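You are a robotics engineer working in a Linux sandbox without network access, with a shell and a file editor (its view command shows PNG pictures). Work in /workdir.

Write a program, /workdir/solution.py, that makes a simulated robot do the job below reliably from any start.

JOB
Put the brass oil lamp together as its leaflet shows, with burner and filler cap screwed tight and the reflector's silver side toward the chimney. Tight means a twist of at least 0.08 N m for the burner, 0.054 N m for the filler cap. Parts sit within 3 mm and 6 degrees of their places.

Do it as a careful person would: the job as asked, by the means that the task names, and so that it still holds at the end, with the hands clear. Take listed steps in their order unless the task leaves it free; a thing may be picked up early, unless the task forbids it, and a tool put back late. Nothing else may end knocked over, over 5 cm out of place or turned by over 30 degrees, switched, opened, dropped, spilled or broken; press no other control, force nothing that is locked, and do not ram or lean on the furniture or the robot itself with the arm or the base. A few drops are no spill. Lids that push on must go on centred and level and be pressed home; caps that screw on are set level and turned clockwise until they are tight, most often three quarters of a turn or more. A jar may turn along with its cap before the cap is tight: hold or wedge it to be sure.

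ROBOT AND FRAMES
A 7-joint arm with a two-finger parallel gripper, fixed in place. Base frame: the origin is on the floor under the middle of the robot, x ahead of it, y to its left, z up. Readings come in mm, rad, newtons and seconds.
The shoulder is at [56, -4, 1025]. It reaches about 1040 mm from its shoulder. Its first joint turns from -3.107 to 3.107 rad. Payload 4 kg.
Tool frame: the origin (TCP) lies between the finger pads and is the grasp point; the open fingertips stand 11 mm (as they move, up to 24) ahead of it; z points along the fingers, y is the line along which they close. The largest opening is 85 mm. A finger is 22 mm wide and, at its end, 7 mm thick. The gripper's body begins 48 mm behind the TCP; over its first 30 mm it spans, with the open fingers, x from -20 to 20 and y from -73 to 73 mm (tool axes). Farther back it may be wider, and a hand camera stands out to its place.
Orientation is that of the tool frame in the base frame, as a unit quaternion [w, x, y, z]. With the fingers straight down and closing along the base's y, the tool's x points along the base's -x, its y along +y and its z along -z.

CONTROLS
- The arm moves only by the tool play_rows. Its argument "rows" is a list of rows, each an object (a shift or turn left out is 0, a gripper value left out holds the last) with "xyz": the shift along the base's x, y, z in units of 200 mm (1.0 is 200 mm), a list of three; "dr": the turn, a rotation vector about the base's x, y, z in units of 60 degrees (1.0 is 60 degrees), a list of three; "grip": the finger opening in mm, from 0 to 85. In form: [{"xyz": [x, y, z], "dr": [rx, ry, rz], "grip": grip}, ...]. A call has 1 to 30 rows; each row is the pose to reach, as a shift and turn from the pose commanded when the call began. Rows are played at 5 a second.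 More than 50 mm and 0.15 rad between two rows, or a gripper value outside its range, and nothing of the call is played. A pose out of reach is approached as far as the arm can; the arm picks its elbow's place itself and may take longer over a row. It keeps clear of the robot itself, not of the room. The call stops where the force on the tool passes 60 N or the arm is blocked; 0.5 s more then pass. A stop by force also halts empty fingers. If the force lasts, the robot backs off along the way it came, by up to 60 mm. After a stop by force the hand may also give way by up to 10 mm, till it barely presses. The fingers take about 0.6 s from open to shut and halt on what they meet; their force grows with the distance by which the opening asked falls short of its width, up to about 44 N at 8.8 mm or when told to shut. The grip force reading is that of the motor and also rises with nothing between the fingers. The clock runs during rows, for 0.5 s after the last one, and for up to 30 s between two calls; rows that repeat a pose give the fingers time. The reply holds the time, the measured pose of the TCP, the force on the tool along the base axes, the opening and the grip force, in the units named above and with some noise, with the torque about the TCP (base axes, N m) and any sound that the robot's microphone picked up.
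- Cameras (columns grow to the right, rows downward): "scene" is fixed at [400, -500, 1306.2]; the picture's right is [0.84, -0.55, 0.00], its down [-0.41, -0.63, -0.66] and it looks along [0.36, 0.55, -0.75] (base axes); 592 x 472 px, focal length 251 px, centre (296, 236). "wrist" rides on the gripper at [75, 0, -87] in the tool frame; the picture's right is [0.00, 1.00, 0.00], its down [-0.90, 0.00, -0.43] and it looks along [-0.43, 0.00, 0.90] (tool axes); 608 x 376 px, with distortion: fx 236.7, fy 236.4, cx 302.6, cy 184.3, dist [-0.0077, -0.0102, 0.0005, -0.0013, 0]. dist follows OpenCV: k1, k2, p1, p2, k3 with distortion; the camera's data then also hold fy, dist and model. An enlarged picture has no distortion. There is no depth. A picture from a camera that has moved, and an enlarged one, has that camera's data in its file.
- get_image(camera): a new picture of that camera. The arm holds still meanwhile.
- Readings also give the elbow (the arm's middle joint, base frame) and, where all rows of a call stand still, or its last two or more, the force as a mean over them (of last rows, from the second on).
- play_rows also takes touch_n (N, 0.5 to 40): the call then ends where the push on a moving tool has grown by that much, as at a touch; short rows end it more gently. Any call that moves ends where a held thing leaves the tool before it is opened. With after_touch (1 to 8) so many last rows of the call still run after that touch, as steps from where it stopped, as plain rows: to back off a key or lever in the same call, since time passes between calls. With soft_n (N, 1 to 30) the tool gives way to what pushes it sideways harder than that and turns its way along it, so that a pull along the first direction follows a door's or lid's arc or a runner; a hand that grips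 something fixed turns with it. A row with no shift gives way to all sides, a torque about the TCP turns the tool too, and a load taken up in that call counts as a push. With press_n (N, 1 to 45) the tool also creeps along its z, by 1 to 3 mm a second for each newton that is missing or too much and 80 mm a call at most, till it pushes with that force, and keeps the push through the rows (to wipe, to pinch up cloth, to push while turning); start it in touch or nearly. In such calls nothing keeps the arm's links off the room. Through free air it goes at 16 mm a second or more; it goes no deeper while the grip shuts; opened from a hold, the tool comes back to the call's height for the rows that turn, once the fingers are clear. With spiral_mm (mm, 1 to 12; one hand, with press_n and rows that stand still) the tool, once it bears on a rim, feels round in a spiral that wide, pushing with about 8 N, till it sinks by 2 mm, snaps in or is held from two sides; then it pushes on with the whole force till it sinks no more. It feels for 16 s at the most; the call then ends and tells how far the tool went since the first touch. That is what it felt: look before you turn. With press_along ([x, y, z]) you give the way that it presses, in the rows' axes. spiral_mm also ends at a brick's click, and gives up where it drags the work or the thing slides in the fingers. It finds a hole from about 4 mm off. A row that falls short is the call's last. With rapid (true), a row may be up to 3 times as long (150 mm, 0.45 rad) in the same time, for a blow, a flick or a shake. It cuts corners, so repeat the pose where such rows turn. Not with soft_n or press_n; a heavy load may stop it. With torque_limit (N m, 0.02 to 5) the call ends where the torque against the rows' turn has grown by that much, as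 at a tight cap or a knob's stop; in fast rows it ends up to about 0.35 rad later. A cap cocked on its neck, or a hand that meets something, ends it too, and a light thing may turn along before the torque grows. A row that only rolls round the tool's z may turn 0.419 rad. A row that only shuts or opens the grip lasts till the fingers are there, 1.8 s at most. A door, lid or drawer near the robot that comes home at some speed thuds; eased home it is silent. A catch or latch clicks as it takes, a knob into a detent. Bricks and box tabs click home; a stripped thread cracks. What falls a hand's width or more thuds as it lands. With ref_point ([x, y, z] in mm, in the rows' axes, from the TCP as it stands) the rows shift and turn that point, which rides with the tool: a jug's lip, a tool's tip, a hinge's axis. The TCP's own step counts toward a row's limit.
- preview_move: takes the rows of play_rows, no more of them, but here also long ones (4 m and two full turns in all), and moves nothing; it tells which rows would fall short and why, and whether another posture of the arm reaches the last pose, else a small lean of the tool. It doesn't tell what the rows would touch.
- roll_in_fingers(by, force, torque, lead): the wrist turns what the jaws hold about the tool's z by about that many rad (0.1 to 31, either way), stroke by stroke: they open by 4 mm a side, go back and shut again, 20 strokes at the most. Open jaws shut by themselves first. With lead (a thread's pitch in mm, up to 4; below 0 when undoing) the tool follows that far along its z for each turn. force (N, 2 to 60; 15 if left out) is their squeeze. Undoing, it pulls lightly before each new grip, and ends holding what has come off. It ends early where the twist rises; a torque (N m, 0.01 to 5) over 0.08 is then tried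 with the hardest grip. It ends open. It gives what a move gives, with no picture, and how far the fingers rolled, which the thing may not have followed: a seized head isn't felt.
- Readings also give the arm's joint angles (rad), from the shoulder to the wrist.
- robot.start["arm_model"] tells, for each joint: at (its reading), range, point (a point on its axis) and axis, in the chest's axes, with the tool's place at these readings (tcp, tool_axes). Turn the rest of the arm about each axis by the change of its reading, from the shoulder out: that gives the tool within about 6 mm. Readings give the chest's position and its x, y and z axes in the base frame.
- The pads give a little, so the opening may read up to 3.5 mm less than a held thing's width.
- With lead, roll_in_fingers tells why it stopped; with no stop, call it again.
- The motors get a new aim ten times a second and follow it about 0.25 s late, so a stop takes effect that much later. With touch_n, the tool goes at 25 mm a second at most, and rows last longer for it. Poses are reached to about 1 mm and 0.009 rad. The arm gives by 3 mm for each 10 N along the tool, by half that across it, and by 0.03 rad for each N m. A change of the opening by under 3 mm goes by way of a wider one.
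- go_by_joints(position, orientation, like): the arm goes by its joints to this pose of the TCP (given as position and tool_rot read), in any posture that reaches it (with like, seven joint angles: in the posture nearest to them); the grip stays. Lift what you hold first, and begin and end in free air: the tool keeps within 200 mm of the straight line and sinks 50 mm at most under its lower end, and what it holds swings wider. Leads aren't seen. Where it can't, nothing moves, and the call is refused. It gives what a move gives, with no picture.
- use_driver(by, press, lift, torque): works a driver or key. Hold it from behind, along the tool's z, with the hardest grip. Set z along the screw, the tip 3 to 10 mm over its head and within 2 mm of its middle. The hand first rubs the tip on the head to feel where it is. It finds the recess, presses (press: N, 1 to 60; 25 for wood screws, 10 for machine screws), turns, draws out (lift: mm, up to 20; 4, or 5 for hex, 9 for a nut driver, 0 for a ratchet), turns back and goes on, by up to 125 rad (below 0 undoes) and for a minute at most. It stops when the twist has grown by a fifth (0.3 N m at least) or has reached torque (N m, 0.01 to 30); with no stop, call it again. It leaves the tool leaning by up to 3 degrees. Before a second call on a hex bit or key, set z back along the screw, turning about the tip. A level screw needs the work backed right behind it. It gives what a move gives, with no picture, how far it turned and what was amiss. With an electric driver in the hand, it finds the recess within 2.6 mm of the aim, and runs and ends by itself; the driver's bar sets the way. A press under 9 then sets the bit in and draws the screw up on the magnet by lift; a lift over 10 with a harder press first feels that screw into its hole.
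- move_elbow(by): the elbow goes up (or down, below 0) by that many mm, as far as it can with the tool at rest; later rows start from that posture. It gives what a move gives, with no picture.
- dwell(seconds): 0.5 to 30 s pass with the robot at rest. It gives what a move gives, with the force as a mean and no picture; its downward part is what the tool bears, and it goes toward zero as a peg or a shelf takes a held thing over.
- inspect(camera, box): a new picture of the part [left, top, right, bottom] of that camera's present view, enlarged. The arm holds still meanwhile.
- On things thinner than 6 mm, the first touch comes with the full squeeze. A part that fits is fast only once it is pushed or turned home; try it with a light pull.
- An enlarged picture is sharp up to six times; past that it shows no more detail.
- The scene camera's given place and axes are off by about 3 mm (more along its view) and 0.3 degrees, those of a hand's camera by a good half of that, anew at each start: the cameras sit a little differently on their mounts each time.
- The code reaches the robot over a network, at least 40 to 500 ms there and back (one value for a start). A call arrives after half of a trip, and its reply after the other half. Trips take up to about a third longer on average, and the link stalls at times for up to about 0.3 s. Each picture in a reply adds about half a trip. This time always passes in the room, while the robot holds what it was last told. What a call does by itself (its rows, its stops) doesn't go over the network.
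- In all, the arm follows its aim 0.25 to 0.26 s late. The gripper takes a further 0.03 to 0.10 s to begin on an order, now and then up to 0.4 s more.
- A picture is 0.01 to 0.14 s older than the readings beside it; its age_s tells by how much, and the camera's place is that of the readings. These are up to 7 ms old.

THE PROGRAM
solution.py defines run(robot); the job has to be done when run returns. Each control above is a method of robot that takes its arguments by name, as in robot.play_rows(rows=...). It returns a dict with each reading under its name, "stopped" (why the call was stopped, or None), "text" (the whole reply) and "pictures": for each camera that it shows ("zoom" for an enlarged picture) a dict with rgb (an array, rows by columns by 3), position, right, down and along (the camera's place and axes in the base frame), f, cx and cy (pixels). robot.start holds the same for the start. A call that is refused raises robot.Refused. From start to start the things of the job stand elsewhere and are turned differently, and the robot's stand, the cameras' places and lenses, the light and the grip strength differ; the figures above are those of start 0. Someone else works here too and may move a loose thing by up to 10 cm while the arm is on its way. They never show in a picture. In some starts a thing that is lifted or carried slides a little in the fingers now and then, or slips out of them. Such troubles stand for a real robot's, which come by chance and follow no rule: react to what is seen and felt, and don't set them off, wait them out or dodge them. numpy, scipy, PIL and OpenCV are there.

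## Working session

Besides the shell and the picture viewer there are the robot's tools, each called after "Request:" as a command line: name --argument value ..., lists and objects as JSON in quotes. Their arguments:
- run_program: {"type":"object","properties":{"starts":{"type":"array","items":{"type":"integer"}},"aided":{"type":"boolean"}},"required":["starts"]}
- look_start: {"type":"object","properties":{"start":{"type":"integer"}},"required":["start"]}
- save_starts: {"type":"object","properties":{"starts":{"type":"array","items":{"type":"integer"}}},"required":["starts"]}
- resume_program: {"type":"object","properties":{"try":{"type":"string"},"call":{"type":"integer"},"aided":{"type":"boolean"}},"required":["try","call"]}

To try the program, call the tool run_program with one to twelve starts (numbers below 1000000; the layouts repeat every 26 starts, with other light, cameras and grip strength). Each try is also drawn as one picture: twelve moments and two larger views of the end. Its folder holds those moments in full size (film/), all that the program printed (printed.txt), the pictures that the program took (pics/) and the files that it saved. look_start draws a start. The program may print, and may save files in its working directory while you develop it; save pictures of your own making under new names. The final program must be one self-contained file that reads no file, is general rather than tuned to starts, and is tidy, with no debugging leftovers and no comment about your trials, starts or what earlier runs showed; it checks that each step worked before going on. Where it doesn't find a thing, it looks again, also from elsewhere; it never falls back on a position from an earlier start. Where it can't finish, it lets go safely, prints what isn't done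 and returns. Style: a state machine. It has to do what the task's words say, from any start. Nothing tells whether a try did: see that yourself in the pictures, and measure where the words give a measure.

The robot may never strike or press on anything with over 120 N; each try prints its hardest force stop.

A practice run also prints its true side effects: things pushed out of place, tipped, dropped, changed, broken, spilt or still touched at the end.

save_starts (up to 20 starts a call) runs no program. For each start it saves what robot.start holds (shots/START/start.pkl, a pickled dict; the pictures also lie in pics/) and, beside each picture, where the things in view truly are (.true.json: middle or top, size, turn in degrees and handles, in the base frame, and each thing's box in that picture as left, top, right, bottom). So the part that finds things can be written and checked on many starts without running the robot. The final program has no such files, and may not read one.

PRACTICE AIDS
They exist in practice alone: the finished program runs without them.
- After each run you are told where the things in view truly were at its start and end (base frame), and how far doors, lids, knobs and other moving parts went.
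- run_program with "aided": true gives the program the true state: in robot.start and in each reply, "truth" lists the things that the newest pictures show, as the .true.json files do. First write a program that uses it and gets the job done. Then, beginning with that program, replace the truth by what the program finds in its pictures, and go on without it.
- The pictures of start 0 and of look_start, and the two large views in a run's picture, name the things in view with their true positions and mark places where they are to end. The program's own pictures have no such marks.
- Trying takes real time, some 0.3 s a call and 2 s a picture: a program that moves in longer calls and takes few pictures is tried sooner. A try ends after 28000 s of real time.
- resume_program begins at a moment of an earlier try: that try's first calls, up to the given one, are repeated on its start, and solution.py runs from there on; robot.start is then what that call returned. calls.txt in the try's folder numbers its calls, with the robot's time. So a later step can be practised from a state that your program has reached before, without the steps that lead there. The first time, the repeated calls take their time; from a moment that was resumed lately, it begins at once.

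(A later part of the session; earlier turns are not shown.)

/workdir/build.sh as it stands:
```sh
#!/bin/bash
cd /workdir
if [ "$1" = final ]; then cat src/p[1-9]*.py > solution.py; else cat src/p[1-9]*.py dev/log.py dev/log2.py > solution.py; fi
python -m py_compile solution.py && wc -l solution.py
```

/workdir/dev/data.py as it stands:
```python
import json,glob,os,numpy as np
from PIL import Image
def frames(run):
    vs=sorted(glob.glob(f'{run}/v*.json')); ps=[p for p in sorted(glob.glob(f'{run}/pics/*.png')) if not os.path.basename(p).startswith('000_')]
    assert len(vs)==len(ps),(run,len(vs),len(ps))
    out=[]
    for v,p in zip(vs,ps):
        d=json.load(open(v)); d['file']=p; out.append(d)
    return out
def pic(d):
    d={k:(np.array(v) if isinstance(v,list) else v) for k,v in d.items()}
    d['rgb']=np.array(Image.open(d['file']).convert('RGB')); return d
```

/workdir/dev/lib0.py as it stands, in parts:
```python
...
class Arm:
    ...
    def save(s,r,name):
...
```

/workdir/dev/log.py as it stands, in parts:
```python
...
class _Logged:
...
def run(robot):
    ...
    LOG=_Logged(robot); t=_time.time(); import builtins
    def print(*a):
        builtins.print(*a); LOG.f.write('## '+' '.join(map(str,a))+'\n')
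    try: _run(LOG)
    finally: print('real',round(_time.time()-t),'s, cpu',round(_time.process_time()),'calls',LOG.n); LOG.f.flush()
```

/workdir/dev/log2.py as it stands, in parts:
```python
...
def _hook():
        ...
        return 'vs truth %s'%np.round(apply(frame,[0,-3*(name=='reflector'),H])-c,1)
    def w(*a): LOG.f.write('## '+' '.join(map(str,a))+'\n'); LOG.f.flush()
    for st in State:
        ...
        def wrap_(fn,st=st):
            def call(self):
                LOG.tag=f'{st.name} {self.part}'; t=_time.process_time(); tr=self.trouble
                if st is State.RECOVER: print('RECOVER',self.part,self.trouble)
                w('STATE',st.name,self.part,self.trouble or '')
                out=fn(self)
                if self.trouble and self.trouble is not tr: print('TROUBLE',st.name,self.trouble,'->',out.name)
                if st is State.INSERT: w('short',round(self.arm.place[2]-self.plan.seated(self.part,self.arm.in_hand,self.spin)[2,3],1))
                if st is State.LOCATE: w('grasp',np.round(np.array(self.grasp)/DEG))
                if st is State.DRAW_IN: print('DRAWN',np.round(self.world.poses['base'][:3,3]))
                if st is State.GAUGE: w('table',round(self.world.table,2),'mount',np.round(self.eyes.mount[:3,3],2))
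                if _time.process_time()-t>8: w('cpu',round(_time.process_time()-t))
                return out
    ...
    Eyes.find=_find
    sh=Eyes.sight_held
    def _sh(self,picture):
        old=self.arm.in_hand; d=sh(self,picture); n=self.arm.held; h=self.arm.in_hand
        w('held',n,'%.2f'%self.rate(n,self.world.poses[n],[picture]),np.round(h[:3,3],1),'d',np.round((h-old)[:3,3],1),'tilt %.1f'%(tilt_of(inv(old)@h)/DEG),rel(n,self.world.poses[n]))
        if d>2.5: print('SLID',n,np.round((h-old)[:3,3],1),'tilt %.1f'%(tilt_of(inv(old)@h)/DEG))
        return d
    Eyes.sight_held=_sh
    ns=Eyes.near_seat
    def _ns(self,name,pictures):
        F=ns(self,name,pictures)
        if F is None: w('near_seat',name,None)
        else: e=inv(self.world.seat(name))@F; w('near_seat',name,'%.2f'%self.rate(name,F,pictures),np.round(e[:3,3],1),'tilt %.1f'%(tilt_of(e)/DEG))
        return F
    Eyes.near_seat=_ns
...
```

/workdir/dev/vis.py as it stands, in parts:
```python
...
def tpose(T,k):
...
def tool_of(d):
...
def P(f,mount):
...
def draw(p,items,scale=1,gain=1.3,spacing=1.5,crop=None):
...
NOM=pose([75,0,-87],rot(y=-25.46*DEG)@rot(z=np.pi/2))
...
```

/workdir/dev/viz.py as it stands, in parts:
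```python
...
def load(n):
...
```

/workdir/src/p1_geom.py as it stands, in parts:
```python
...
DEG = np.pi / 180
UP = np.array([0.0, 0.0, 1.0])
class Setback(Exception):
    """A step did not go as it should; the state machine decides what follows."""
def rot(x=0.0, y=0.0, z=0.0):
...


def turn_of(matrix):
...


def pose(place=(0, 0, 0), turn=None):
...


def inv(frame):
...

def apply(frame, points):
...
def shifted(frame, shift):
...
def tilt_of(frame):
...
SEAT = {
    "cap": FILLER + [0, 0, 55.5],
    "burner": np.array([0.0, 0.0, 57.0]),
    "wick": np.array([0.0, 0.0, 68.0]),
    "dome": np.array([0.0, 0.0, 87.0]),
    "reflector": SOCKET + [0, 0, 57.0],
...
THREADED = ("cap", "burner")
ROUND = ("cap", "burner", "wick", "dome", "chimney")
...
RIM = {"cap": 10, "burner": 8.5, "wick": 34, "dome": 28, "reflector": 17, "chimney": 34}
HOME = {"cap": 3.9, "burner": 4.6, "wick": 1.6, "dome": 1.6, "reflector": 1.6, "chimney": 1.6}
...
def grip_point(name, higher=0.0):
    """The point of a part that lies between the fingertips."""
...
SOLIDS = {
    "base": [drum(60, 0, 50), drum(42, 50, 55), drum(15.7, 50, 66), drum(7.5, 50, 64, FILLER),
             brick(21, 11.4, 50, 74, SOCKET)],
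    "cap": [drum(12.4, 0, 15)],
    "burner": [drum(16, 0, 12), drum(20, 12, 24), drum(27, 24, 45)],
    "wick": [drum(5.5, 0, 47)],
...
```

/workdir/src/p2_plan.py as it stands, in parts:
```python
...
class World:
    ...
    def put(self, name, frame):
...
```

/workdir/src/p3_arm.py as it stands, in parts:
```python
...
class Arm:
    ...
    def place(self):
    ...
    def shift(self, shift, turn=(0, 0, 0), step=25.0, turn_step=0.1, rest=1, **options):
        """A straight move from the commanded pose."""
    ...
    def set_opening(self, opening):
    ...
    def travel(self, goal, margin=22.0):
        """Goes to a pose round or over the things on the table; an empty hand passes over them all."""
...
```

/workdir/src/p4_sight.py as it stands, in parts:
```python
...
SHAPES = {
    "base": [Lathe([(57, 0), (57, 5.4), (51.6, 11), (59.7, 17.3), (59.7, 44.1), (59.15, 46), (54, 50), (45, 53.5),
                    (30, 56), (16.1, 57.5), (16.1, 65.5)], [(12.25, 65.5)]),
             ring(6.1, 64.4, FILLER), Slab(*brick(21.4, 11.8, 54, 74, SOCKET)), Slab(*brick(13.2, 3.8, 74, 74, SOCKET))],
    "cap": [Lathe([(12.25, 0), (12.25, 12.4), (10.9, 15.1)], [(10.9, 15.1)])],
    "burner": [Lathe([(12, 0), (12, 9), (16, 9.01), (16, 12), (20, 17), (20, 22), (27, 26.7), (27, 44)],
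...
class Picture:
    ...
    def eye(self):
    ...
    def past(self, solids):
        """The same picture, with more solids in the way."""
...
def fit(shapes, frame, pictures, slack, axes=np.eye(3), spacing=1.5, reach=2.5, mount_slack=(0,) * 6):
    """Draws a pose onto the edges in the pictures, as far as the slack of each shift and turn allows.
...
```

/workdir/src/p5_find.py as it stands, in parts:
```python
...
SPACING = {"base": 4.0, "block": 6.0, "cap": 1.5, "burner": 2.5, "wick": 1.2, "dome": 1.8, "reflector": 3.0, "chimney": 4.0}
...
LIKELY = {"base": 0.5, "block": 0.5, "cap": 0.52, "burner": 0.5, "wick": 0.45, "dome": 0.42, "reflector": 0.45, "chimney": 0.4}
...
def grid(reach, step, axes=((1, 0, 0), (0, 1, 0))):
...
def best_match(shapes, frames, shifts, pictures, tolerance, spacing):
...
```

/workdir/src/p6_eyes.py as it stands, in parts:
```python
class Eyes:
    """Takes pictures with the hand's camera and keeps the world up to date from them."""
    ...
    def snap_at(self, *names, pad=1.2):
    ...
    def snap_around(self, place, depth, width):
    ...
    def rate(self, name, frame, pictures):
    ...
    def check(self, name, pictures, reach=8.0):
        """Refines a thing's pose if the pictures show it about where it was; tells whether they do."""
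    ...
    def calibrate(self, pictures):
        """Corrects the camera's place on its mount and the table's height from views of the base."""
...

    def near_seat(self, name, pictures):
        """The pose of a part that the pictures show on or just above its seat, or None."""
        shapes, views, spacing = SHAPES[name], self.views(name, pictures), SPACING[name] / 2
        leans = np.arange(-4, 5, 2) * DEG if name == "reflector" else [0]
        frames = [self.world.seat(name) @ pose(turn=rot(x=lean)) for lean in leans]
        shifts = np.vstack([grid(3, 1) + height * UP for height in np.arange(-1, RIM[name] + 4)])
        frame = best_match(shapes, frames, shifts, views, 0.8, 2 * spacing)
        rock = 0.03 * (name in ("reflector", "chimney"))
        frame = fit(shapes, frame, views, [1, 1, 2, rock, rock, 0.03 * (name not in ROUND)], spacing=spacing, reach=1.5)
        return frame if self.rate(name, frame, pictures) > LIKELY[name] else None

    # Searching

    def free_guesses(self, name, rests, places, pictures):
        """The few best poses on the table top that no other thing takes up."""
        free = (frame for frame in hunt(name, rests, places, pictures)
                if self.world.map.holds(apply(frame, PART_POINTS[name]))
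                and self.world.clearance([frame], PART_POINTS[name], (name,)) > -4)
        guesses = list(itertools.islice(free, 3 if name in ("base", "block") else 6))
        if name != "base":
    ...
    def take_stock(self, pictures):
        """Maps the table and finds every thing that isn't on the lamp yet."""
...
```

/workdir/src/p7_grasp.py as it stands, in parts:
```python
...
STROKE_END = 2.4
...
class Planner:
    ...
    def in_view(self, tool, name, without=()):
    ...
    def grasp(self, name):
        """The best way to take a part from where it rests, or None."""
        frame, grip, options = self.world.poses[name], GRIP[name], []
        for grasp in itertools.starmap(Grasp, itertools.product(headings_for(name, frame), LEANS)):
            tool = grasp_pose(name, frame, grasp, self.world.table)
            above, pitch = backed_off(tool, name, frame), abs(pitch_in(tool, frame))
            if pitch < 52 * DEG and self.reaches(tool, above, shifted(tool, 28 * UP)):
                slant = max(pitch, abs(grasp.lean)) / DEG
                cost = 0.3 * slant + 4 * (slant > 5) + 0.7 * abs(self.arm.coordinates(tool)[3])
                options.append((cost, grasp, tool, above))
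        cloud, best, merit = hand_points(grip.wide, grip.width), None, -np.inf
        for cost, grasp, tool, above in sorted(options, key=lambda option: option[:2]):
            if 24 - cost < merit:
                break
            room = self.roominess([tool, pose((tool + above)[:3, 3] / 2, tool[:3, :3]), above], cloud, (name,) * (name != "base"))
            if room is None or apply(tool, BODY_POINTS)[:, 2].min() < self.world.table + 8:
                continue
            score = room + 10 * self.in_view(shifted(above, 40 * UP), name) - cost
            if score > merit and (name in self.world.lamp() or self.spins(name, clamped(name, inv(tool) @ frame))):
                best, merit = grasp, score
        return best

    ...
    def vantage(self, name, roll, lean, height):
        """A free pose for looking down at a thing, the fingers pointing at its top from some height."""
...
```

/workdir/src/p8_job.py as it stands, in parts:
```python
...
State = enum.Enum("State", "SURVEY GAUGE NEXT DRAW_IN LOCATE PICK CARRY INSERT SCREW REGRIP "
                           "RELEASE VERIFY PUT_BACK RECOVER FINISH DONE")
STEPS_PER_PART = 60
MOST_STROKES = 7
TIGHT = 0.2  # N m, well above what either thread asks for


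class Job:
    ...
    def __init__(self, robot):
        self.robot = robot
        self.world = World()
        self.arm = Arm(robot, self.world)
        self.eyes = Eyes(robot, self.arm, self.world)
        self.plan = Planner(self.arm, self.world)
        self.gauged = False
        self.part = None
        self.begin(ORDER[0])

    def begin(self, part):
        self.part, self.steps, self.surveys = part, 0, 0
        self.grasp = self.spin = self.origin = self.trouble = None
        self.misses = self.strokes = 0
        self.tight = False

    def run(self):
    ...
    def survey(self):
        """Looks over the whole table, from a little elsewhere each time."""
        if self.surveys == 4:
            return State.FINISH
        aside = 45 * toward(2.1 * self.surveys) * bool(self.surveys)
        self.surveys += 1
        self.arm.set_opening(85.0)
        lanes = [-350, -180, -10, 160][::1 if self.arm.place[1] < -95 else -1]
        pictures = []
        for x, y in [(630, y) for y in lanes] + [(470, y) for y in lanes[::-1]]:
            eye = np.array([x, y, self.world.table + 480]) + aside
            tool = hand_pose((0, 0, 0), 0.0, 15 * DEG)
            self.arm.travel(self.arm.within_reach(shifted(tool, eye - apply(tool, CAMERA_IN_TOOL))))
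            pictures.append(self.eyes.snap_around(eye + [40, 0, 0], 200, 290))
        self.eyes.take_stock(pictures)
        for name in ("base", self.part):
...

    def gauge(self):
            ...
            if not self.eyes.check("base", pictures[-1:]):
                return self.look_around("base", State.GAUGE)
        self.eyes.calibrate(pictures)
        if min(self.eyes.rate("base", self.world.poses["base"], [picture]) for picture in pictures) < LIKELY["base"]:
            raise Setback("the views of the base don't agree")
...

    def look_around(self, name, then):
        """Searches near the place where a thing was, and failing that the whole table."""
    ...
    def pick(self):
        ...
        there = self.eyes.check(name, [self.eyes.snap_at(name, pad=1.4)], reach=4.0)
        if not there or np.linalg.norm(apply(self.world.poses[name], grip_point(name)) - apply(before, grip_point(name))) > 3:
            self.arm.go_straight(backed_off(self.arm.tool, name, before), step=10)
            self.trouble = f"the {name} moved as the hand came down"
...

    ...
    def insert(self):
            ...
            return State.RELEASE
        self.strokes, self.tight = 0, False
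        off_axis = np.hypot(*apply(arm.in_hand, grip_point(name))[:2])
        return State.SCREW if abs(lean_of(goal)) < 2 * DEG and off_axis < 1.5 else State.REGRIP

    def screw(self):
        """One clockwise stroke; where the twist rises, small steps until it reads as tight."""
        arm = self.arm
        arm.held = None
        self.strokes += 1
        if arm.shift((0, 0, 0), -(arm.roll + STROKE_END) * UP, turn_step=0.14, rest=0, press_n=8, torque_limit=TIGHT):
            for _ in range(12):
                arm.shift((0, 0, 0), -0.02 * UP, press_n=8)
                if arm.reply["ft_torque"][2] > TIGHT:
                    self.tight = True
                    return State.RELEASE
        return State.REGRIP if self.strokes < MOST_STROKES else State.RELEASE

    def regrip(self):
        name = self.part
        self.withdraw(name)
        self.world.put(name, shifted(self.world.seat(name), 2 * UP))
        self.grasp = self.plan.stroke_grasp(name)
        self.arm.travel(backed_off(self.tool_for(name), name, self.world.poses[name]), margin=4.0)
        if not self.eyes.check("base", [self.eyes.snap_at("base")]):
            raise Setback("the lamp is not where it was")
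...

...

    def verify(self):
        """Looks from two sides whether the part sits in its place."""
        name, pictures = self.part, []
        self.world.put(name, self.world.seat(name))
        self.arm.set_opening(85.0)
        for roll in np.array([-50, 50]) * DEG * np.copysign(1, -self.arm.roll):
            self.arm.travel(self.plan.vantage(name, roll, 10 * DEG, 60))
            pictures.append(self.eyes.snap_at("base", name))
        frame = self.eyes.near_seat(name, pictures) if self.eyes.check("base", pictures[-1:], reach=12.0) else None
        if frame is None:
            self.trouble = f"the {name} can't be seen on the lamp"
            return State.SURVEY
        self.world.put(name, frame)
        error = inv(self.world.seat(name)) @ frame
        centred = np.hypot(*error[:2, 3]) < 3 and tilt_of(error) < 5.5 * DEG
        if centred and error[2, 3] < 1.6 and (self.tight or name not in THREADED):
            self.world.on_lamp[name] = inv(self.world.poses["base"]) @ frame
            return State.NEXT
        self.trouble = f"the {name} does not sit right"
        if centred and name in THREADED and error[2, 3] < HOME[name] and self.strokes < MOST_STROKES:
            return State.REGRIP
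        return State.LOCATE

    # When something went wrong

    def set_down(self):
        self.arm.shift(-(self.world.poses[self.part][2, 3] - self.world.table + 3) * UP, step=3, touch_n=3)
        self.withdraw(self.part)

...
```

Request:
run_program --starts '[5,9]' --aided true

```text
start 5: the program ran to its end; ended at 489 s after 269 calls; force stops 0; side effects: none; picture: runs/018_start5/film.png
truly, at the start (base frame, mm): lamp base middle [535.0, 57.0, 777.0], turned 126.0 degrees; round wick middle [521.0, 211.0, 767.0], turned -83.0 degrees; flame dome middle [534.0, -190.0, 757.0], turned -2.0 degrees; round reflector middle [571.0, 217.0, 803.0], turned -83.0 degrees; glass chimney middle [648.0, -125.0, 822.0], turned 131.0 degrees; filler cap middle [528.0, -65.0, 747.0], turned -64.0 degrees; burner middle [441.0, -136.0, 762.0], turned 93.0 degrees; lamp parts block middle [516.0, 210.0, 751.0], turned -83.0 degrees; oil lamp leaflet middle [845.0, -11.0, 873.0], turned -101.0 degrees
truly, at the end (base frame, mm): lamp base middle [531.0, 40.0, 777.0], turned -76.0 degrees; round wick middle [521.0, 211.0, 767.0], turned -83.0 degrees; flame dome middle [534.0, -190.0, 757.0], turned -2.0 degrees; round reflector middle [571.0, 217.0, 803.0], turned -83.0 degrees; glass chimney middle [648.0, -125.0, 822.0], turned 131.0 degrees; filler cap middle [509.0, 75.0, 803.0], turned -79.0 degrees; burner middle [441.0, -136.0, 762.0], turned 93.0 degrees; lamp parts block middle [516.0, 210.0, 751.0], turned -83.0 degrees
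truly, parts that move: brown mailer left inner wall turns from 90 (shut) to 0 (open) degrees: -0 at the start, -0 to -0 on the way, -0 at the end; brown mailer left wall top turns from 90 (shut) to 0 (open) degrees: -0 at the start, -0 to -0 on the way, -0 at the end; brown mailer left back ear turns from 90 (shut) to 0 (open) degrees: 0 at the start, 0 to 0 on the way, 0 at the end; brown mailer left outer wall turns from 90 (shut) to 0 (open) degrees: -0 at the start, -0 to -0 on the way, -0 at the end; brown mailer left lid wing turns from 90 (shut) to 0 (open) degrees: 0 at the start, 0 to 0 on the way, 0 at the end; brown mailer left front ear turns from 90 (shut) to 0 (open) degrees: -0 at the start, -0 to -0 on the way, -0 at the end; brown mailer back wall turns from 90 (shut) to 0 (open) degrees: -0 at the start, -0 to -0 on the way, -0 at the end; brown mailer front wall turns from 90 (shut) to 0 (open) degrees: 0 at the start, 0 to 0 on the way, 0 at the end
TROUBLE VERIFY the cap does not sit right -> REGRIP
TROUBLE VERIFY the cap does not sit right -> REGRIP
TROUBLE VERIFY the cap does not sit right -> LOCATE
RECOVER cap the cap can't be made out in the fingers
RECOVER cap the cap can't be made out in the fingers
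RECOVER cap the cap can't be made out in the fingers
RECOVER cap the cap can't be made out in the fingers
RECOVER cap the cap can't be made out in the fingers
RECOVER cap the way was not free (stopped in row 3: the force on the tool changed by as much a)
RECOVER cap the way was not free (stopped in row 3: the force on the tool changed by as much a)
RECOVER cap the way was not free (stopped in row 3: the force on the tool changed by as much a)
RECOVER cap the way was not free (stopped in row 3: the force on the tool changed by as much a)
RECOVER cap the way was not free (stopped in row 3: the force on the tool changed by as much a)
RECOVER cap the way was not free (stopped in row 3: the force on the tool changed by as much a)
RECOVER cap the way was not free (stopped in row 3: the force on the tool changed by as much a)
RECOVER cap the way was not free (stopped in row 3: the force on the tool changed by as much a)
RECOVER cap the way was not free (stopped in row 3: the force on the tool changed by as much a)
RECOVER cap the cap slipped out of the fingers
TROUBLE VERIFY the cap can't be seen on the lamp -> SURVEY
RECOVER cap the cap was not found
Not done: cap, burner, wick, dome, reflector, chimney (the cap was not found).
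real 642 s, cpu 74 calls 269

start 9: the program ran to its end; ended at 675 s after 432 calls; force stops 0; side effects: none; picture: runs/018_start9/film.png
truly, at the start (base frame, mm): lamp base middle [745.0, -89.0, 777.0], turned -112.0 degrees; round wick middle [664.0, 174.0, 767.0], turned -88.0 degrees; flame dome middle [700.0, 62.0, 757.0], turned -121.0 degrees; round reflector middle [714.0, 176.0, 803.0], turned -88.0 degrees; glass chimney middle [572.0, -108.0, 822.0], turned -2.0 degrees; filler cap middle [593.0, -336.0, 747.0], turned -30.0 degrees; burner middle [565.0, 55.0, 762.0], turned 120.0 degrees; painted rose tin middle [740.0, -345.0, 751.0], turned 0.0 degrees; brown mailer left inner wall middle [630.0, -444.0, 741.0], turned to -0.0 degrees (shut 90.0, open 0.0)
truly, at the end (base frame, mm): lamp base middle [746.0, -88.0, 777.0], turned -114.0 degrees; round wick middle [664.0, 174.0, 767.0], turned -88.0 degrees; flame dome middle [700.0, 62.0, 757.0], turned -121.0 degrees; round reflector middle [714.0, 176.0, 803.0], turned -88.0 degrees; glass chimney middle [572.0, -108.0, 822.0], turned -2.0 degrees; filler cap middle [752.0, -47.0, 803.0], turned 126.0 degrees; burner middle [746.0, -88.0, 820.0], turned 66.0 degrees; lamp parts block middle [659.0, 174.0, 751.0], turned -88.0 degrees
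truly, parts that move: brown mailer left inner wall turns from 90 (shut) to 0 (open) degrees: -0 at the start, -0 to -0 on the way, -0 at the end; brown mailer left wall top turns from 90 (shut) to 0 (open) degrees: -0 at the start, -0 to -0 on the way, -0 at the end; brown mailer left front ear turns from 90 (shut) to 0 (open) degrees: -0 at the start, -0 to -0 on the way, -0 at the end; brown mailer left outer wall turns from 90 (shut) to 0 (open) degrees: -0 at the start, -0 to -0 on the way, -0 at the end; brown mailer left back ear turns from 90 (shut) to 0 (open) degrees: 0 at the start, 0 to 0 on the way, 0 at the end; brown mailer left lid wing turns from 90 (shut) to 0 (open) degrees: 0 at the start, 0 to 0 on the way, 0 at the end; brown mailer front wall turns from 90 (shut) to 0 (open) degrees: 0 at the start, 0 to 0 on the way, 0 at the end
TROUBLE PICK the wick moved as the hand came down -> LOCATE
TROUBLE PICK the wick moved as the hand came down -> LOCATE
TROUBLE PICK the wick moved as the hand came down -> LOCATE
TROUBLE PICK the wick moved as the hand came down -> LOCATE
TROUBLE PICK the wick moved as the hand came down -> LOCATE
TROUBLE PICK the wick moved as the hand came down -> LOCATE
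TROUBLE PICK the wick moved as the hand came down -> LOCATE
TROUBLE PICK the wick moved as the hand came down -> LOCATE
TROUBLE PICK the wick moved as the hand came down -> LOCATE
TROUBLE PICK the wick moved as the hand came down -> LOCATE
TROUBLE PICK the wick moved as the hand came down -> LOCATE
TROUBLE PICK the wick moved as the hand came down -> LOCATE
TROUBLE PICK the wick moved as the hand came down -> LOCATE
TROUBLE PICK the wick moved as the hand came down -> LOCATE
TROUBLE PICK the wick moved as the hand came down -> LOCATE
TROUBLE PICK the wick moved as the hand came down -> LOCATE
TROUBLE PICK the wick moved as the hand came down -> LOCATE
TROUBLE PICK the wick moved as the hand came down -> LOCATE
TROUBLE PICK the wick moved as the hand came down -> LOCATE
TROUBLE PICK the wick moved as the hand came down -> LOCATE
TROUBLE PICK the wick moved as the hand came down -> LOCATE
TROUBLE PICK the wick moved as the hand came down -> LOCATE
TROUBLE PICK the wick moved as the hand came down -> LOCATE
TROUBLE PICK the wick moved as the hand came down -> LOCATE
TROUBLE PICK the wick moved as the hand came down -> LOCATE
TROUBLE PICK the wick moved as the hand came down -> LOCATE
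TROUBLE PICK the wick moved as the hand came down -> LOCATE
TROUBLE PICK the wick moved as the hand came down -> LOCATE
TROUBLE PICK the wick moved as the hand came down -> LOCATE
Not done: wick, dome, reflector, chimney (the wick moved as the hand came down).
real 718 s, cpu 40 calls 432
```

```bash
cd /workdir && grep "^##" runs/018_start5/log.txt | head -48 | cut -c1-170; echo; grep "^##" runs/018_start9/log.txt | grep -v "STATE" | head -48 | cut -c1-170
```

```text
## STATE SURVEY cap 
## find base True 0.81 [534.3  58.  740. ] yaw 126 tilt 0 vs truth [-0.7  1.   0. ]
## find block True 0.80 [515.3 211.4 740. ] yaw 97 tilt 0 vs truth [-0.7  1.4  0. ]
## find reflector True 0.75 [574.2 218.8 745.2] yaw -83 tilt 1 vs truth [-0.3  1.3  0.6]
## find burner True 0.90 [ 439.5 -135.1  740. ] yaw -0 tilt 0 vs truth [-1.5  0.9  0.5]
## find wick True 0.79 [519.6 211.9 744.2] yaw -83 tilt 0 vs truth [-1.2  1.   0.7]
## find chimney True 0.64 [ 647.2 -124.3  740. ] yaw -0 tilt 0 vs truth [-0.8  0.7  0.5]
## find dome True 0.69 [ 533.9 -188.9  740. ] yaw -0 tilt 0 vs truth [-0.1  1.1  0. ]
## find cap True 0.90 [527.2 -63.9 740. ] yaw -0 tilt 0 vs truth [-0.8  1.1  0.5]
## cpu 31
## STATE GAUGE cap 
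## check base True 0.83 [534.2  57.6 740. ] d [-0.  -0.4  0. ] yaw 126.0 tilt 0.0 vs truth [-0.8  0.6  0. ]
## check base True 0.78 [534.6  55.5 740. ] d [ 0.4 -2.   0. ] yaw 125.3 tilt 0.0 vs truth [-0.4 -1.5  0. ]
## check base True 0.81 [534.5  57.5 740. ] d [-0.1  1.9  0. ] yaw 125.5 tilt 0.0 vs truth [-0.5  0.5  0. ]
## check base True 0.78 [535.8  58.2 740. ] d [1.2 0.7 0. ] yaw 126.0 tilt 0.0 vs truth [0.8 1.2 0. ]
## table 742.41 mount [ 74.74   0.19 -89.34]
## STATE NEXT cap 
## STATE LOCATE cap 
## check cap True 0.68 [528.5 -65.3 742.4] d [ 1.3 -1.5  0. ] yaw -0.0 tilt 0.0 vs truth [ 0.5 -0.3  2.9]
## grasp [315.   0.]
## STATE PICK cap 
## check cap True 0.69 [528.2 -65.1 742.4] d [-0.3  0.2  0. ] yaw -0.0 tilt 0.0 vs truth [ 0.2 -0.1  2.9]
## STATE CARRY cap 
## held cap 0.65 [-1.   0.1 28.1] d [-0.5  0.1  0. ] tilt 0.0 vs truth [ 0.1 -0.1  3.2]
## check base True 0.78 [535.1  56.7 742.4] d [-0.  -0.2  0. ] yaw 125.9 tilt 0.0 vs truth [ 0.1 -0.3  2.4]
## STATE INSERT cap 
## short 3.5
## STATE SCREW cap 
## STATE REGRIP cap 
## check base True 0.77 [534.9  56.8 742.4] d [-0.2  0.1  0. ] yaw 126.0 tilt 0.0 vs truth [-0.1 -0.2  2.4]
## STATE SCREW cap 
## STATE REGRIP cap 
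## check base True 0.77 [535.2  57.2 742.4] d [0.3 0.4 0. ] yaw 126.0 tilt 0.0 vs truth [-0.8  0.2  2.4]
## STATE SCREW cap 
## STATE RELEASE cap 
## STATE VERIFY cap 
## check base True 0.81 [535.   56.5 742.4] d [-0.3 -0.7  0. ] yaw 126.2 tilt 0.0 vs truth [-1.  -0.5  2.4]
## near_seat cap 0.72 [ 0.  -0.1  1.9] tilt 0.0
## TROUBLE VERIFY the cap does not sit right -> REGRIP
## STATE REGRIP cap the cap does not sit right
## check base True 0.76 [535.3  57.  742.4] d [0.3 0.5 0. ] yaw 126.2 tilt 0.0 vs truth [-0.7 -0.   2.4]
## STATE SCREW cap the cap does not sit right
## STATE REGRIP cap the cap does not sit right
## check base True 0.76 [535.2  56.9 742.4] d [-0.  -0.1  0. ] yaw 126.1 tilt 0.0 vs truth [-0.8 -0.1  2.4]
## STATE SCREW cap the cap does not sit right
## STATE RELEASE cap the cap does not sit right
## STATE VERIFY cap the cap does not sit right
## check base True 0.78 [535.3  57.1 742.4] d [0.1 0.3 0. ] yaw 126.1 tilt 0.0 vs truth [-0.7  0.1  2.4]

## find base True 0.75 [745.3 -91.  740. ] yaw -109 tilt 0 vs truth [ 0.3 -2.   0. ]
## find block True 0.84 [660.5 174.4 740. ] yaw 92 tilt 0 vs truth [1.5 0.4 0. ]
## find reflector True 0.81 [719.5 176.6 745. ] yaw -88 tilt 1 vs truth [2.  0.3 0.5]
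## find burner True 0.94 [566.3  55.9 740. ] yaw -0 tilt 0 vs truth [1.3 0.9 0.5]
## find wick True 0.80 [665.6 174.6 744.3] yaw -88 tilt 1 vs truth [1.3 0.6 0.8]
## find chimney True 0.61 [ 573.3 -107.   740. ] yaw -0 tilt 0 vs truth [1.3 1.  0.5]
## find dome True 0.73 [701.8  62.8 740. ] yaw -0 tilt 0 vs truth [1.8 0.8 0. ]
## find cap True 0.90 [ 593.7 -335.6  740. ] yaw -0 tilt 0 vs truth [0.7 0.4 0.5]
## cpu 27
## check base True 0.81 [746.1 -88.8 740. ] d [0.8 2.2 0. ] yaw -112.1 tilt 0.0 vs truth [1.1 0.2 0. ]
## check base True 0.78 [744.3 -87.5 740. ] d [-1.7  1.3  0. ] yaw -111.6 tilt 0.0 vs truth [-0.7  1.5  0. ]
## check base True 0.75 [746.9 -88.6 740. ] d [ 2.6 -1.2  0. ] yaw -111.5 tilt 0.0 vs truth [1.9 0.4 0. ]
## check base True 0.75 [745.5 -90.4 740. ] d [-1.4 -1.8  0. ] yaw -111.7 tilt 0.0 vs truth [ 0.5 -1.4  0. ]
## table 740.48 mount [ 73.41   1.86 -86.77]
## check cap True 0.74 [ 593.  -335.7  740.5] d [-0.7 -0.   0. ] yaw -0.0 tilt 0.0 vs truth [0.  0.3 1. ]
## grasp [330.   0.]
## check cap True 0.68 [ 593.1 -335.9  740.5] d [ 0.  -0.2  0. ] yaw -0.0 tilt 0.0 vs truth [0.1 0.1 1. ]
## held cap 0.55 [ 0.2  0.1 27.3] d [-0.4  0.1  0. ] tilt 0.0 vs truth [ 0.3 -0.5  0.3]
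## check base True 0.80 [744.7 -88.8 740.5] d [-0.1  0.2  0. ] yaw -111.9 tilt 0.0 vs truth [-0.3  0.2  0.5]
## short 3.2
## check base True 0.75 [745.  -88.4 740.5] d [0.3 0.4 0. ] yaw -112.4 tilt 0.0 vs truth [0.  0.6 0.5]
## check base True 0.75 [745.  -88.5 740.5] d [-0.  -0.1  0. ] yaw -112.6 tilt 0.0 vs truth [-0.   0.5  0.5]
## check base True 0.78 [744.8 -88.6 740.5] d [-0.2 -0.1  0. ] yaw -112.1 tilt 0.0 vs truth [-0.2  0.4  0.5]
## near_seat cap 0.71 [-0.2  0.2  1. ] tilt 0.0
## check burner True 0.86 [564.8  54.6 740.5] d [-1.5 -1.4  0. ] yaw -0.0 tilt 0.0 vs truth [-0.2 -0.4  1. ]
## grasp [0. 0.]
## check burner True 0.85 [564.9  54.7 740.5] d [0.1 0.2 0. ] yaw -0.0 tilt 0.0 vs truth [-0.1 -0.3  1. ]
## held burner 0.79 [ 0.4  0.1 47.2] d [-0.1  0.1  0. ] tilt 0.0 vs truth [ 0.5 -0.4  1.1]
## check base True 0.77 [745.3 -88.2 740.5] d [0.6 0.5 0. ] yaw -112.1 tilt 0.0 vs truth [0.3 0.8 0.5]
## short 4.0
## check base True 0.79 [745.3 -88.7 740.5] d [-0.1 -0.6  0. ] yaw -112.1 tilt 0.0 vs truth [0.3 0.3 0.5]
## check base True 0.79 [745.2 -88.8 740.5] d [-0. -0.  0.] yaw -112.1 tilt 0.0 vs truth [0.2 0.2 0.5]
## check base True 0.79 [745.6 -88.7 740.5] d [0.4 0.1 0. ] yaw -112.1 tilt 0.0 vs truth [-0.4  0.3  0.5]
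## check base True 0.73 [746.6 -88.1 740.5] d [1.  0.6 0. ] yaw -114.6 tilt 0.0 vs truth [ 0.6 -0.1  0.5]
## near_seat burner 0.84 [0.3 0.1 0.9] tilt 0.0
## check wick True 0.78 [664.3 173.8 744.8] d [-1.3 -0.8 -0. ] yaw -87.8 tilt 0.7 vs truth [ 0.  -0.3  1.3]
## grasp [15.  0.]
## check wick False 0.00 [664.3 173.8 744.8] d [0. 0. 0.] yaw -87.8 tilt 0.7 vs truth [ 0.  -0.3  1.3]
## TROUBLE PICK the wick moved as the hand came down -> LOCATE
## check wick True 0.78 [664.4 173.7 744.7] d [ 0.1 -0.  -0. ] yaw -87.8 tilt 0.8 vs truth [ 0.1 -0.3  1.2]
## grasp [15.  0.]
## check wick False 0.00 [664.4 173.7 744.7] d [0. 0. 0.] yaw -87.8 tilt 0.8 vs truth [ 0.1 -0.3  1.2]
## TROUBLE PICK the wick moved as the hand came down -> LOCATE
## check wick True 0.78 [663.9 174.  744.7] d [-0.5  0.2 -0. ] yaw -87.8 tilt 0.6 vs truth [-0.4 -0.1  1.2]
## grasp [15.  0.]
## check wick False 0.00 [663.9 174.  744.7] d [0. 0. 0.] yaw -87.8 tilt 0.6 vs truth [-0.4 -0.1  1.2]
## TROUBLE PICK the wick moved as the hand came down -> LOCATE
## check wick True 0.80 [664.2 173.8 744.7] d [ 0.3 -0.2 -0. ] yaw -87.8 tilt 0.7 vs truth [-0.1 -0.3  1.2]
```

```bash
cd /workdir && cat > dev/d6.py <<'EOF'
from vis import *
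import pickle
def start_mount(run):
    d=json.load(open(f'{run}/pics/000_wrist.json')); s=int(run.split('start')[1])%26
    return d
def setup(run):
    fs=frames(run); f=fs[0]
    # stated mount from the first picture
    t=tool_of(f); M=inv(t)@pose(f['position'],Rotation.from_matrix(np.c_[f['right'],f['down'],f['along']]).as_matrix())
    return fs,M
if __name__=='__main__':
  for run in sys.argv[1:]:
    fs,M0=setup(run); print(run,fs[8]['quat'],fs[8]['right'],fs[8]['tcp'],fs[8]['position'])
    for use,zs in (('GAUGE',9),('GAUGE SURVEY',9),('GAUGE',0),('GAUGE SURVEY',0)):
        M=M0.copy(); B=tpose(fs[8]['truth'],'base'); ps=[P(f,M) for f in fs[:12] if f['tag'].split()[0] in use]
        for r in (4,1.5): B=fit(SHAPES['base'],B,ps,[3,3,zs,0,0,.05],spacing=2,reach=r,mount_slack=[2,2,3,.004,.004,.004])
        print(' ',use,B[:3,3],M[:3,3],turn_of(NOM[:3,:3].T@M[:3,:3])/DEG,end=' ')
        V=[f for f in fs if f['tag'].startswith('VERIFY')][:4]
        for k in range(0,len(V),2):
            name=V[k]['tag'].split()[1]; vs=[P(f,M) for f in V[k:k+2]]; b=shifted(tpose(V[k]['truth'],'base'),[0,0,B[2,3]-740]); scr=[(b@pose(SEAT[name])@o,h) for o,h in SOLIDS[name]]
            for r in (2.5,1): b=fit(SHAPES['base'],b,[v.past(scr) for v in vs],[2,2,2,0,0,.05],spacing=2,reach=r)
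            F=b@pose(SEAT[name]); F=fit(SHAPES[name],F,[v.past([(b@o,h) for o,h in SOLIDS['base']]) for v in vs],[1,1,2,0,0,0],spacing=SPACING[name]/2,reach=2)
            print(f'| {name} bz{b[2,3]-B[2,3]:.2f}',(inv(b@pose(SEAT[name]))@F)[:3,3],end=' ')
        print()
    ims=[draw(v,[('base',b),(name,F)],1.5) for v in vs]; cat(ims,f'/tmp/{run[-1]}.png',2)
EOF
python dev/d6.py runs/018_start5 runs/018_start9; python -c "
from PIL import Image; import numpy as np
Image.fromarray(np.vstack([np.array(Image.open(f'/tmp/{k}.png')) for k in (5,9)])).save('m.png')"
```

```text
runs/018_start5 [-0.013, 0.974, 0.058, 0.219] [0.1161, -0.9933, 0.001] [458.7, 47.0, 974.5] [489.4, 50.7, 1084.6]
  GAUGE [535.15  56.89 742.42] [ 74.74   0.14 -89.36] [ 0.44  0.06 -0.32] | cap bz0.48 [0.15 0.2  1.36] | cap bz0.41 [ 0.32 -0.15  2.05] 
  GAUGE SURVEY [535.31  56.82 740.34] [ 75.61   0.46 -86.89] [ 0.11 -0.01 -0.12] | cap bz0.39 [-0.13  0.25  0.57] | cap bz0.22 [0.23 0.05 1.29] 
  GAUGE [535.34  56.8  740.  ] [ 75.47   0.28 -86.63] [ 0.13  0.05 -0.24] | cap bz0.45 [-0.09  0.24  0.65] | cap bz0.22 [ 0.27 -0.09  1.47] 
  GAUGE SURVEY [535.34  56.81 740.  ] [ 75.59   0.5  -86.56] [ 0.09 -0.02 -0.11] | cap bz0.41 [-0.13  0.26  0.57] | cap bz0.22 [0.21 0.02 1.3 ] 
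runs/018_start9 [0.016, 0.974, -0.062, 0.219] [-0.1277, -0.9918, 0.0028] [674.1, -81.3, 973.6] [703.4, -84.7, 1083.4]
  GAUGE [744.81 -89.03 740.52] [ 73.37   1.89 -86.82] [ 0.09 -0.4   0.53] | cap bz0.17 [-0.25  0.37  1.01] | burner bz0.18 [0.17 0.02 0.74] 
  GAUGE SURVEY [744.89 -89.03 739.34] [ 73.87   0.94 -85.53] [-0.09 -0.12 -0.04] | cap bz0.33 [-0.32  0.35  0.49] | burner bz0.36 [-0.01  0.02  0.38] 
  GAUGE [744.84 -89.02 740.  ] [ 73.5    1.86 -86.24] [ 0.03 -0.39  0.5 ] | cap bz0.19 [-0.27  0.38  0.86] | burner bz0.23 [0.14 0.03 0.61] 
  GAUGE SURVEY [744.86 -89.03 740.  ] [ 73.88   0.92 -86.16] [-0.06 -0.11 -0.06] | cap bz0.25 [-0.31  0.35  0.55] | burner bz0.27 [0.   0.02 0.43] 
```

View /workdir/m.png

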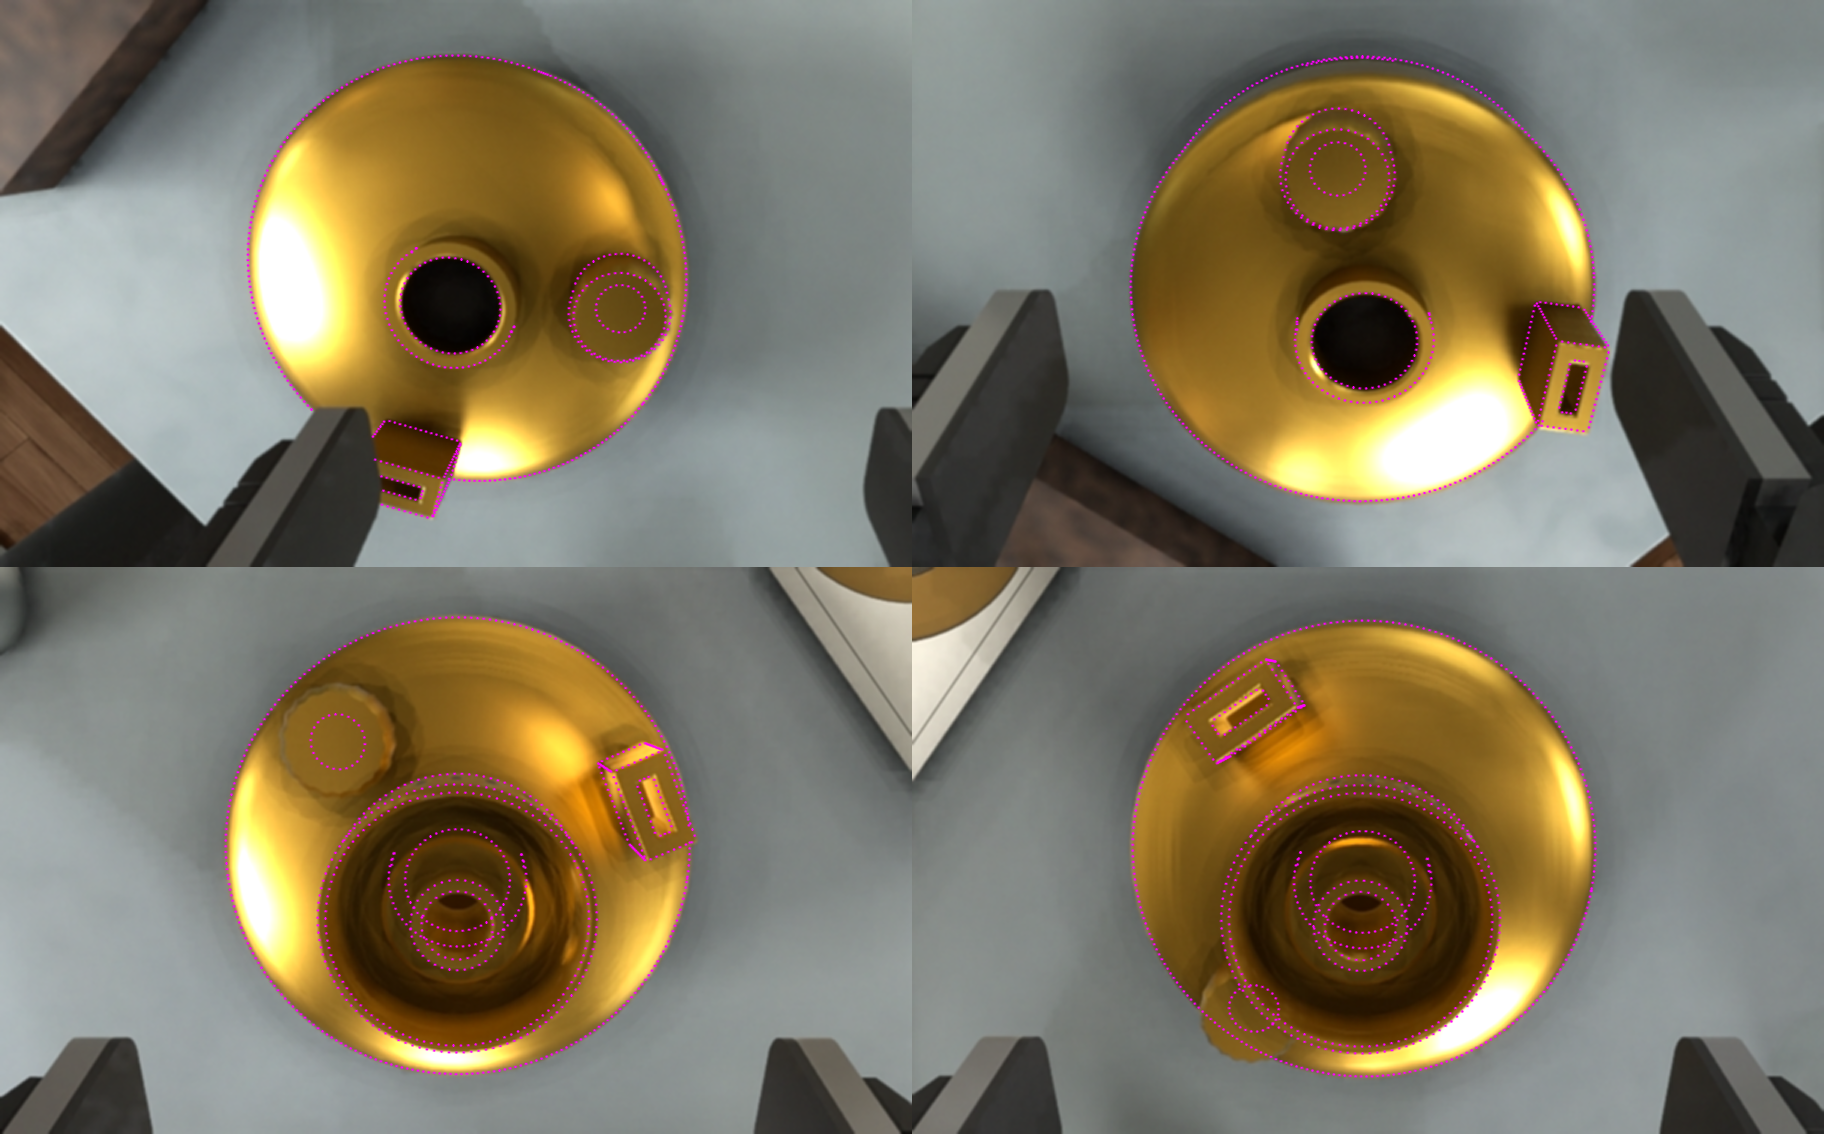

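```bash
cd /workdir && python - <<'EOF'
p=open('src/p7_grasp.py').read()
p=p.replace("score = room + 10 * self.in_view(shifted(above, 40 * UP), name) - cost","score = room + 10 * min(self.in_view(view, name) for view in (tool, shifted(above, 40 * UP))) - cost")
open('src/p7_grasp.py','w').write(p)

p=open('src/p6_eyes.py').read()
i=p.index('    def near_seat'); j=p.index('    # Searching')
p=p[:i]+'''    def off_seat(self, name, pictures):
        """The pose, relative to its seat, of a part that the pictures show on or just above it; or None."""
        if not self.check("base", pictures, reach=12.0):
            return None
        base = fit(self.shapes("base"), self.world.poses["base"], self.views("base", pictures), [1, 1, 2, 0, 0, 0.02], spacing=2.0)
        shapes, views, spacing = SHAPES[name], self.views(name, pictures), SPACING[name] / 2
        seat = base @ pose(SEAT[name])
        leans = np.arange(-4, 5, 2) * DEG if name == "reflector" else [0]
        shifts = np.vstack([grid(3, 1) + height * UP for height in np.arange(-1, RIM[name] + 4)])
        frame = best_match(shapes, [seat @ pose(turn=rot(x=lean)) for lean in leans], shifts, views, 0.8, 2 * spacing)
        rock = 0.03 * (name in ("reflector", "chimney"))
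        frame = fit(shapes, frame, views, [1, 1, 2, rock, rock, 0.03 * (name not in ROUND)], spacing=spacing, reach=1.5)
        return inv(seat) @ frame if self.rate(name, frame, pictures) > LIKELY[name] else None

'''+p[j:]
open('src/p6_eyes.py','w').write(p)

p=open('src/p8_job.py').read()
p=p.replace('''        self.part = None
        self.begin''','''        self.overview = []
        self.begin''')
p=p.replace('''        self.misses = self.strokes = 0
        self.tight = False
''','''        self.misses = self.doubts = self.strokes = self.turned = 0
        self.tight = False
''')
p=p.replace('''        pictures = []
        for x, y in [(630''','''        self.overview = []
        for x, y in [(630''')
p=p.replace('''            pictures.append(self.eyes.snap_around(eye + [40, 0, 0], 200, 290))
        self.eyes.take_stock(pictures)''','''            self.overview.append(self.eyes.snap_around(eye + [40, 0, 0], 200, 290))
        self.eyes.take_stock(self.overview)''')
p=p.replace('''                return self.look_around("base", State.GAUGE)
        self.eyes.calibrate(pictures)
''','''                raise Setback("the base is not where it was")
        self.eyes.calibrate(pictures + self.overview)
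''')
p=p.replace('''        if not there or np.linalg.norm(apply(self.world.poses[name], grip_point(name)) - apply(before, grip_point(name))) > 3:
''','''        shift = np.linalg.norm(apply(self.world.poses[name], grip_point(name)) - apply(before, grip_point(name)))
        self.doubts = 0 if there else self.doubts + 1
        if shift > 3 or self.doubts % 3:
''')
p=p.replace('''        self.strokes, self.tight = 0, False
''','''        self.strokes, self.turned, self.tight = 0, 0.0, False
''')
i=p.index('    def screw('); j=p.index('    def regrip(')
p=p[:i]+'''    def screw(self):
        """One clockwise stroke; where the twist rises, small steps until it reads as tight."""
        arm, start = self.arm, self.arm.roll
        arm.held = None
        stop = arm.shift((0, 0, 0), -(start + STROKE_END) * UP, turn_step=0.14, rest=0, press_n=8, torque_limit=TIGHT)
        self.strokes += 1
        self.turned += start - arm.roll
        if stop and self.turned < 3 and self.strokes < 3:
            self.trouble = f"the {self.part} binds at the start of its thread"
            self.turned = 0.0
            arm.shift((0, 0, 0), (min(start + 0.3, STROKE_END + 0.3) - arm.roll) * UP, turn_step=0.14, press_n=3)
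            return State.SCREW
        for _ in range(12 if stop else 0):
            arm.shift((0, 0, 0), -0.02 * UP, press_n=8)
            if arm.reply["ft_torque"][2] > TIGHT:
                self.tight = True
                return State.RELEASE
        return State.REGRIP if self.strokes < MOST_STROKES else State.RELEASE

'''+p[j:]
i=p.index('    def verify('); j=p.index('    # When something went wrong')
p=p[:i]+'''    def verify(self):
        """Looks from two sides whether the part sits in its place."""
        name, pictures = self.part, []
        self.world.put(name, self.world.seat(name))
        self.arm.set_opening(85.0)
        for roll in np.array([-65, 65]) * DEG * np.copysign(1, -self.arm.roll):
            self.arm.travel(self.plan.vantage(name, roll, 0.0, 50))
            pictures.append(self.eyes.snap_at("base", name))
        error = self.eyes.off_seat(name, pictures)
        if error is None:
            self.trouble = f"the {name} can't be seen on the lamp"
            return State.SURVEY
        self.world.put(name, self.world.seat(name) @ error)
        centred, height = np.hypot(*error[:2, 3]) < 3 and tilt_of(error) < 5.5 * DEG, error[2, 3]
        if name in THREADED:
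            home = self.tight and height < (HOME[name] if self.turned > FULL_RUN else 1.8)
        else:
            home = height < 2.0
        if centred and home:
            self.world.on_lamp[name] = pose(SEAT[name]) @ (np.eye(4) if name in THREADED else error)
            return State.NEXT
        self.trouble = f"the {name} does not sit right"
        if self.tight:
            return State.FINISH
        on_thread = name in THREADED and centred and height < HOME[name] + 1
        return State.REGRIP if on_thread and self.strokes < MOST_STROKES else State.LOCATE

'''+p[j:]
p=p.replace("MOST_STROKES = 7\n","MOST_STROKES = 7\nFULL_RUN = 9.0  # rad; a thread that has turned this far has run down\n")
open('src/p8_job.py','w').write(p)

p=open('dev/log2.py').read()
i=p.index('    ns=Eyes.near_seat')
p=p[:i]+'''    ns=Eyes.off_seat
    def _ns(self,name,pictures):
        e=ns(self,name,pictures)
        if e is None: w('off_seat',name,None)
        else: w('off_seat',name,'%.2f'%self.rate(name,self.world.seat(name)@e,pictures),np.round(e[:3,3],1),'tilt %.1f'%(tilt_of(e)/DEG))
        return e
    Eyes.off_seat=_ns
_hook()
'''
p=p.replace("                if st is State.LOCATE:","                if st is State.SCREW: w('turned',round(self.turned,1),self.tight,'Tz',self.arm.reply['ft_torque'][2])\n                if st is State.LOCATE:")
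p=p.replace("    def w(*a):","    said={}\n    def print(*a):\n        k=str(a[:3]); said[k]=said.get(k,0)+1\n        (globals()['print'] if said[k]<3 else w)(*a)\n    def w(*a):")
open('dev/log2.py','w').write(p)
EOF
./build.sh
```

```text
1641 solution.py
```

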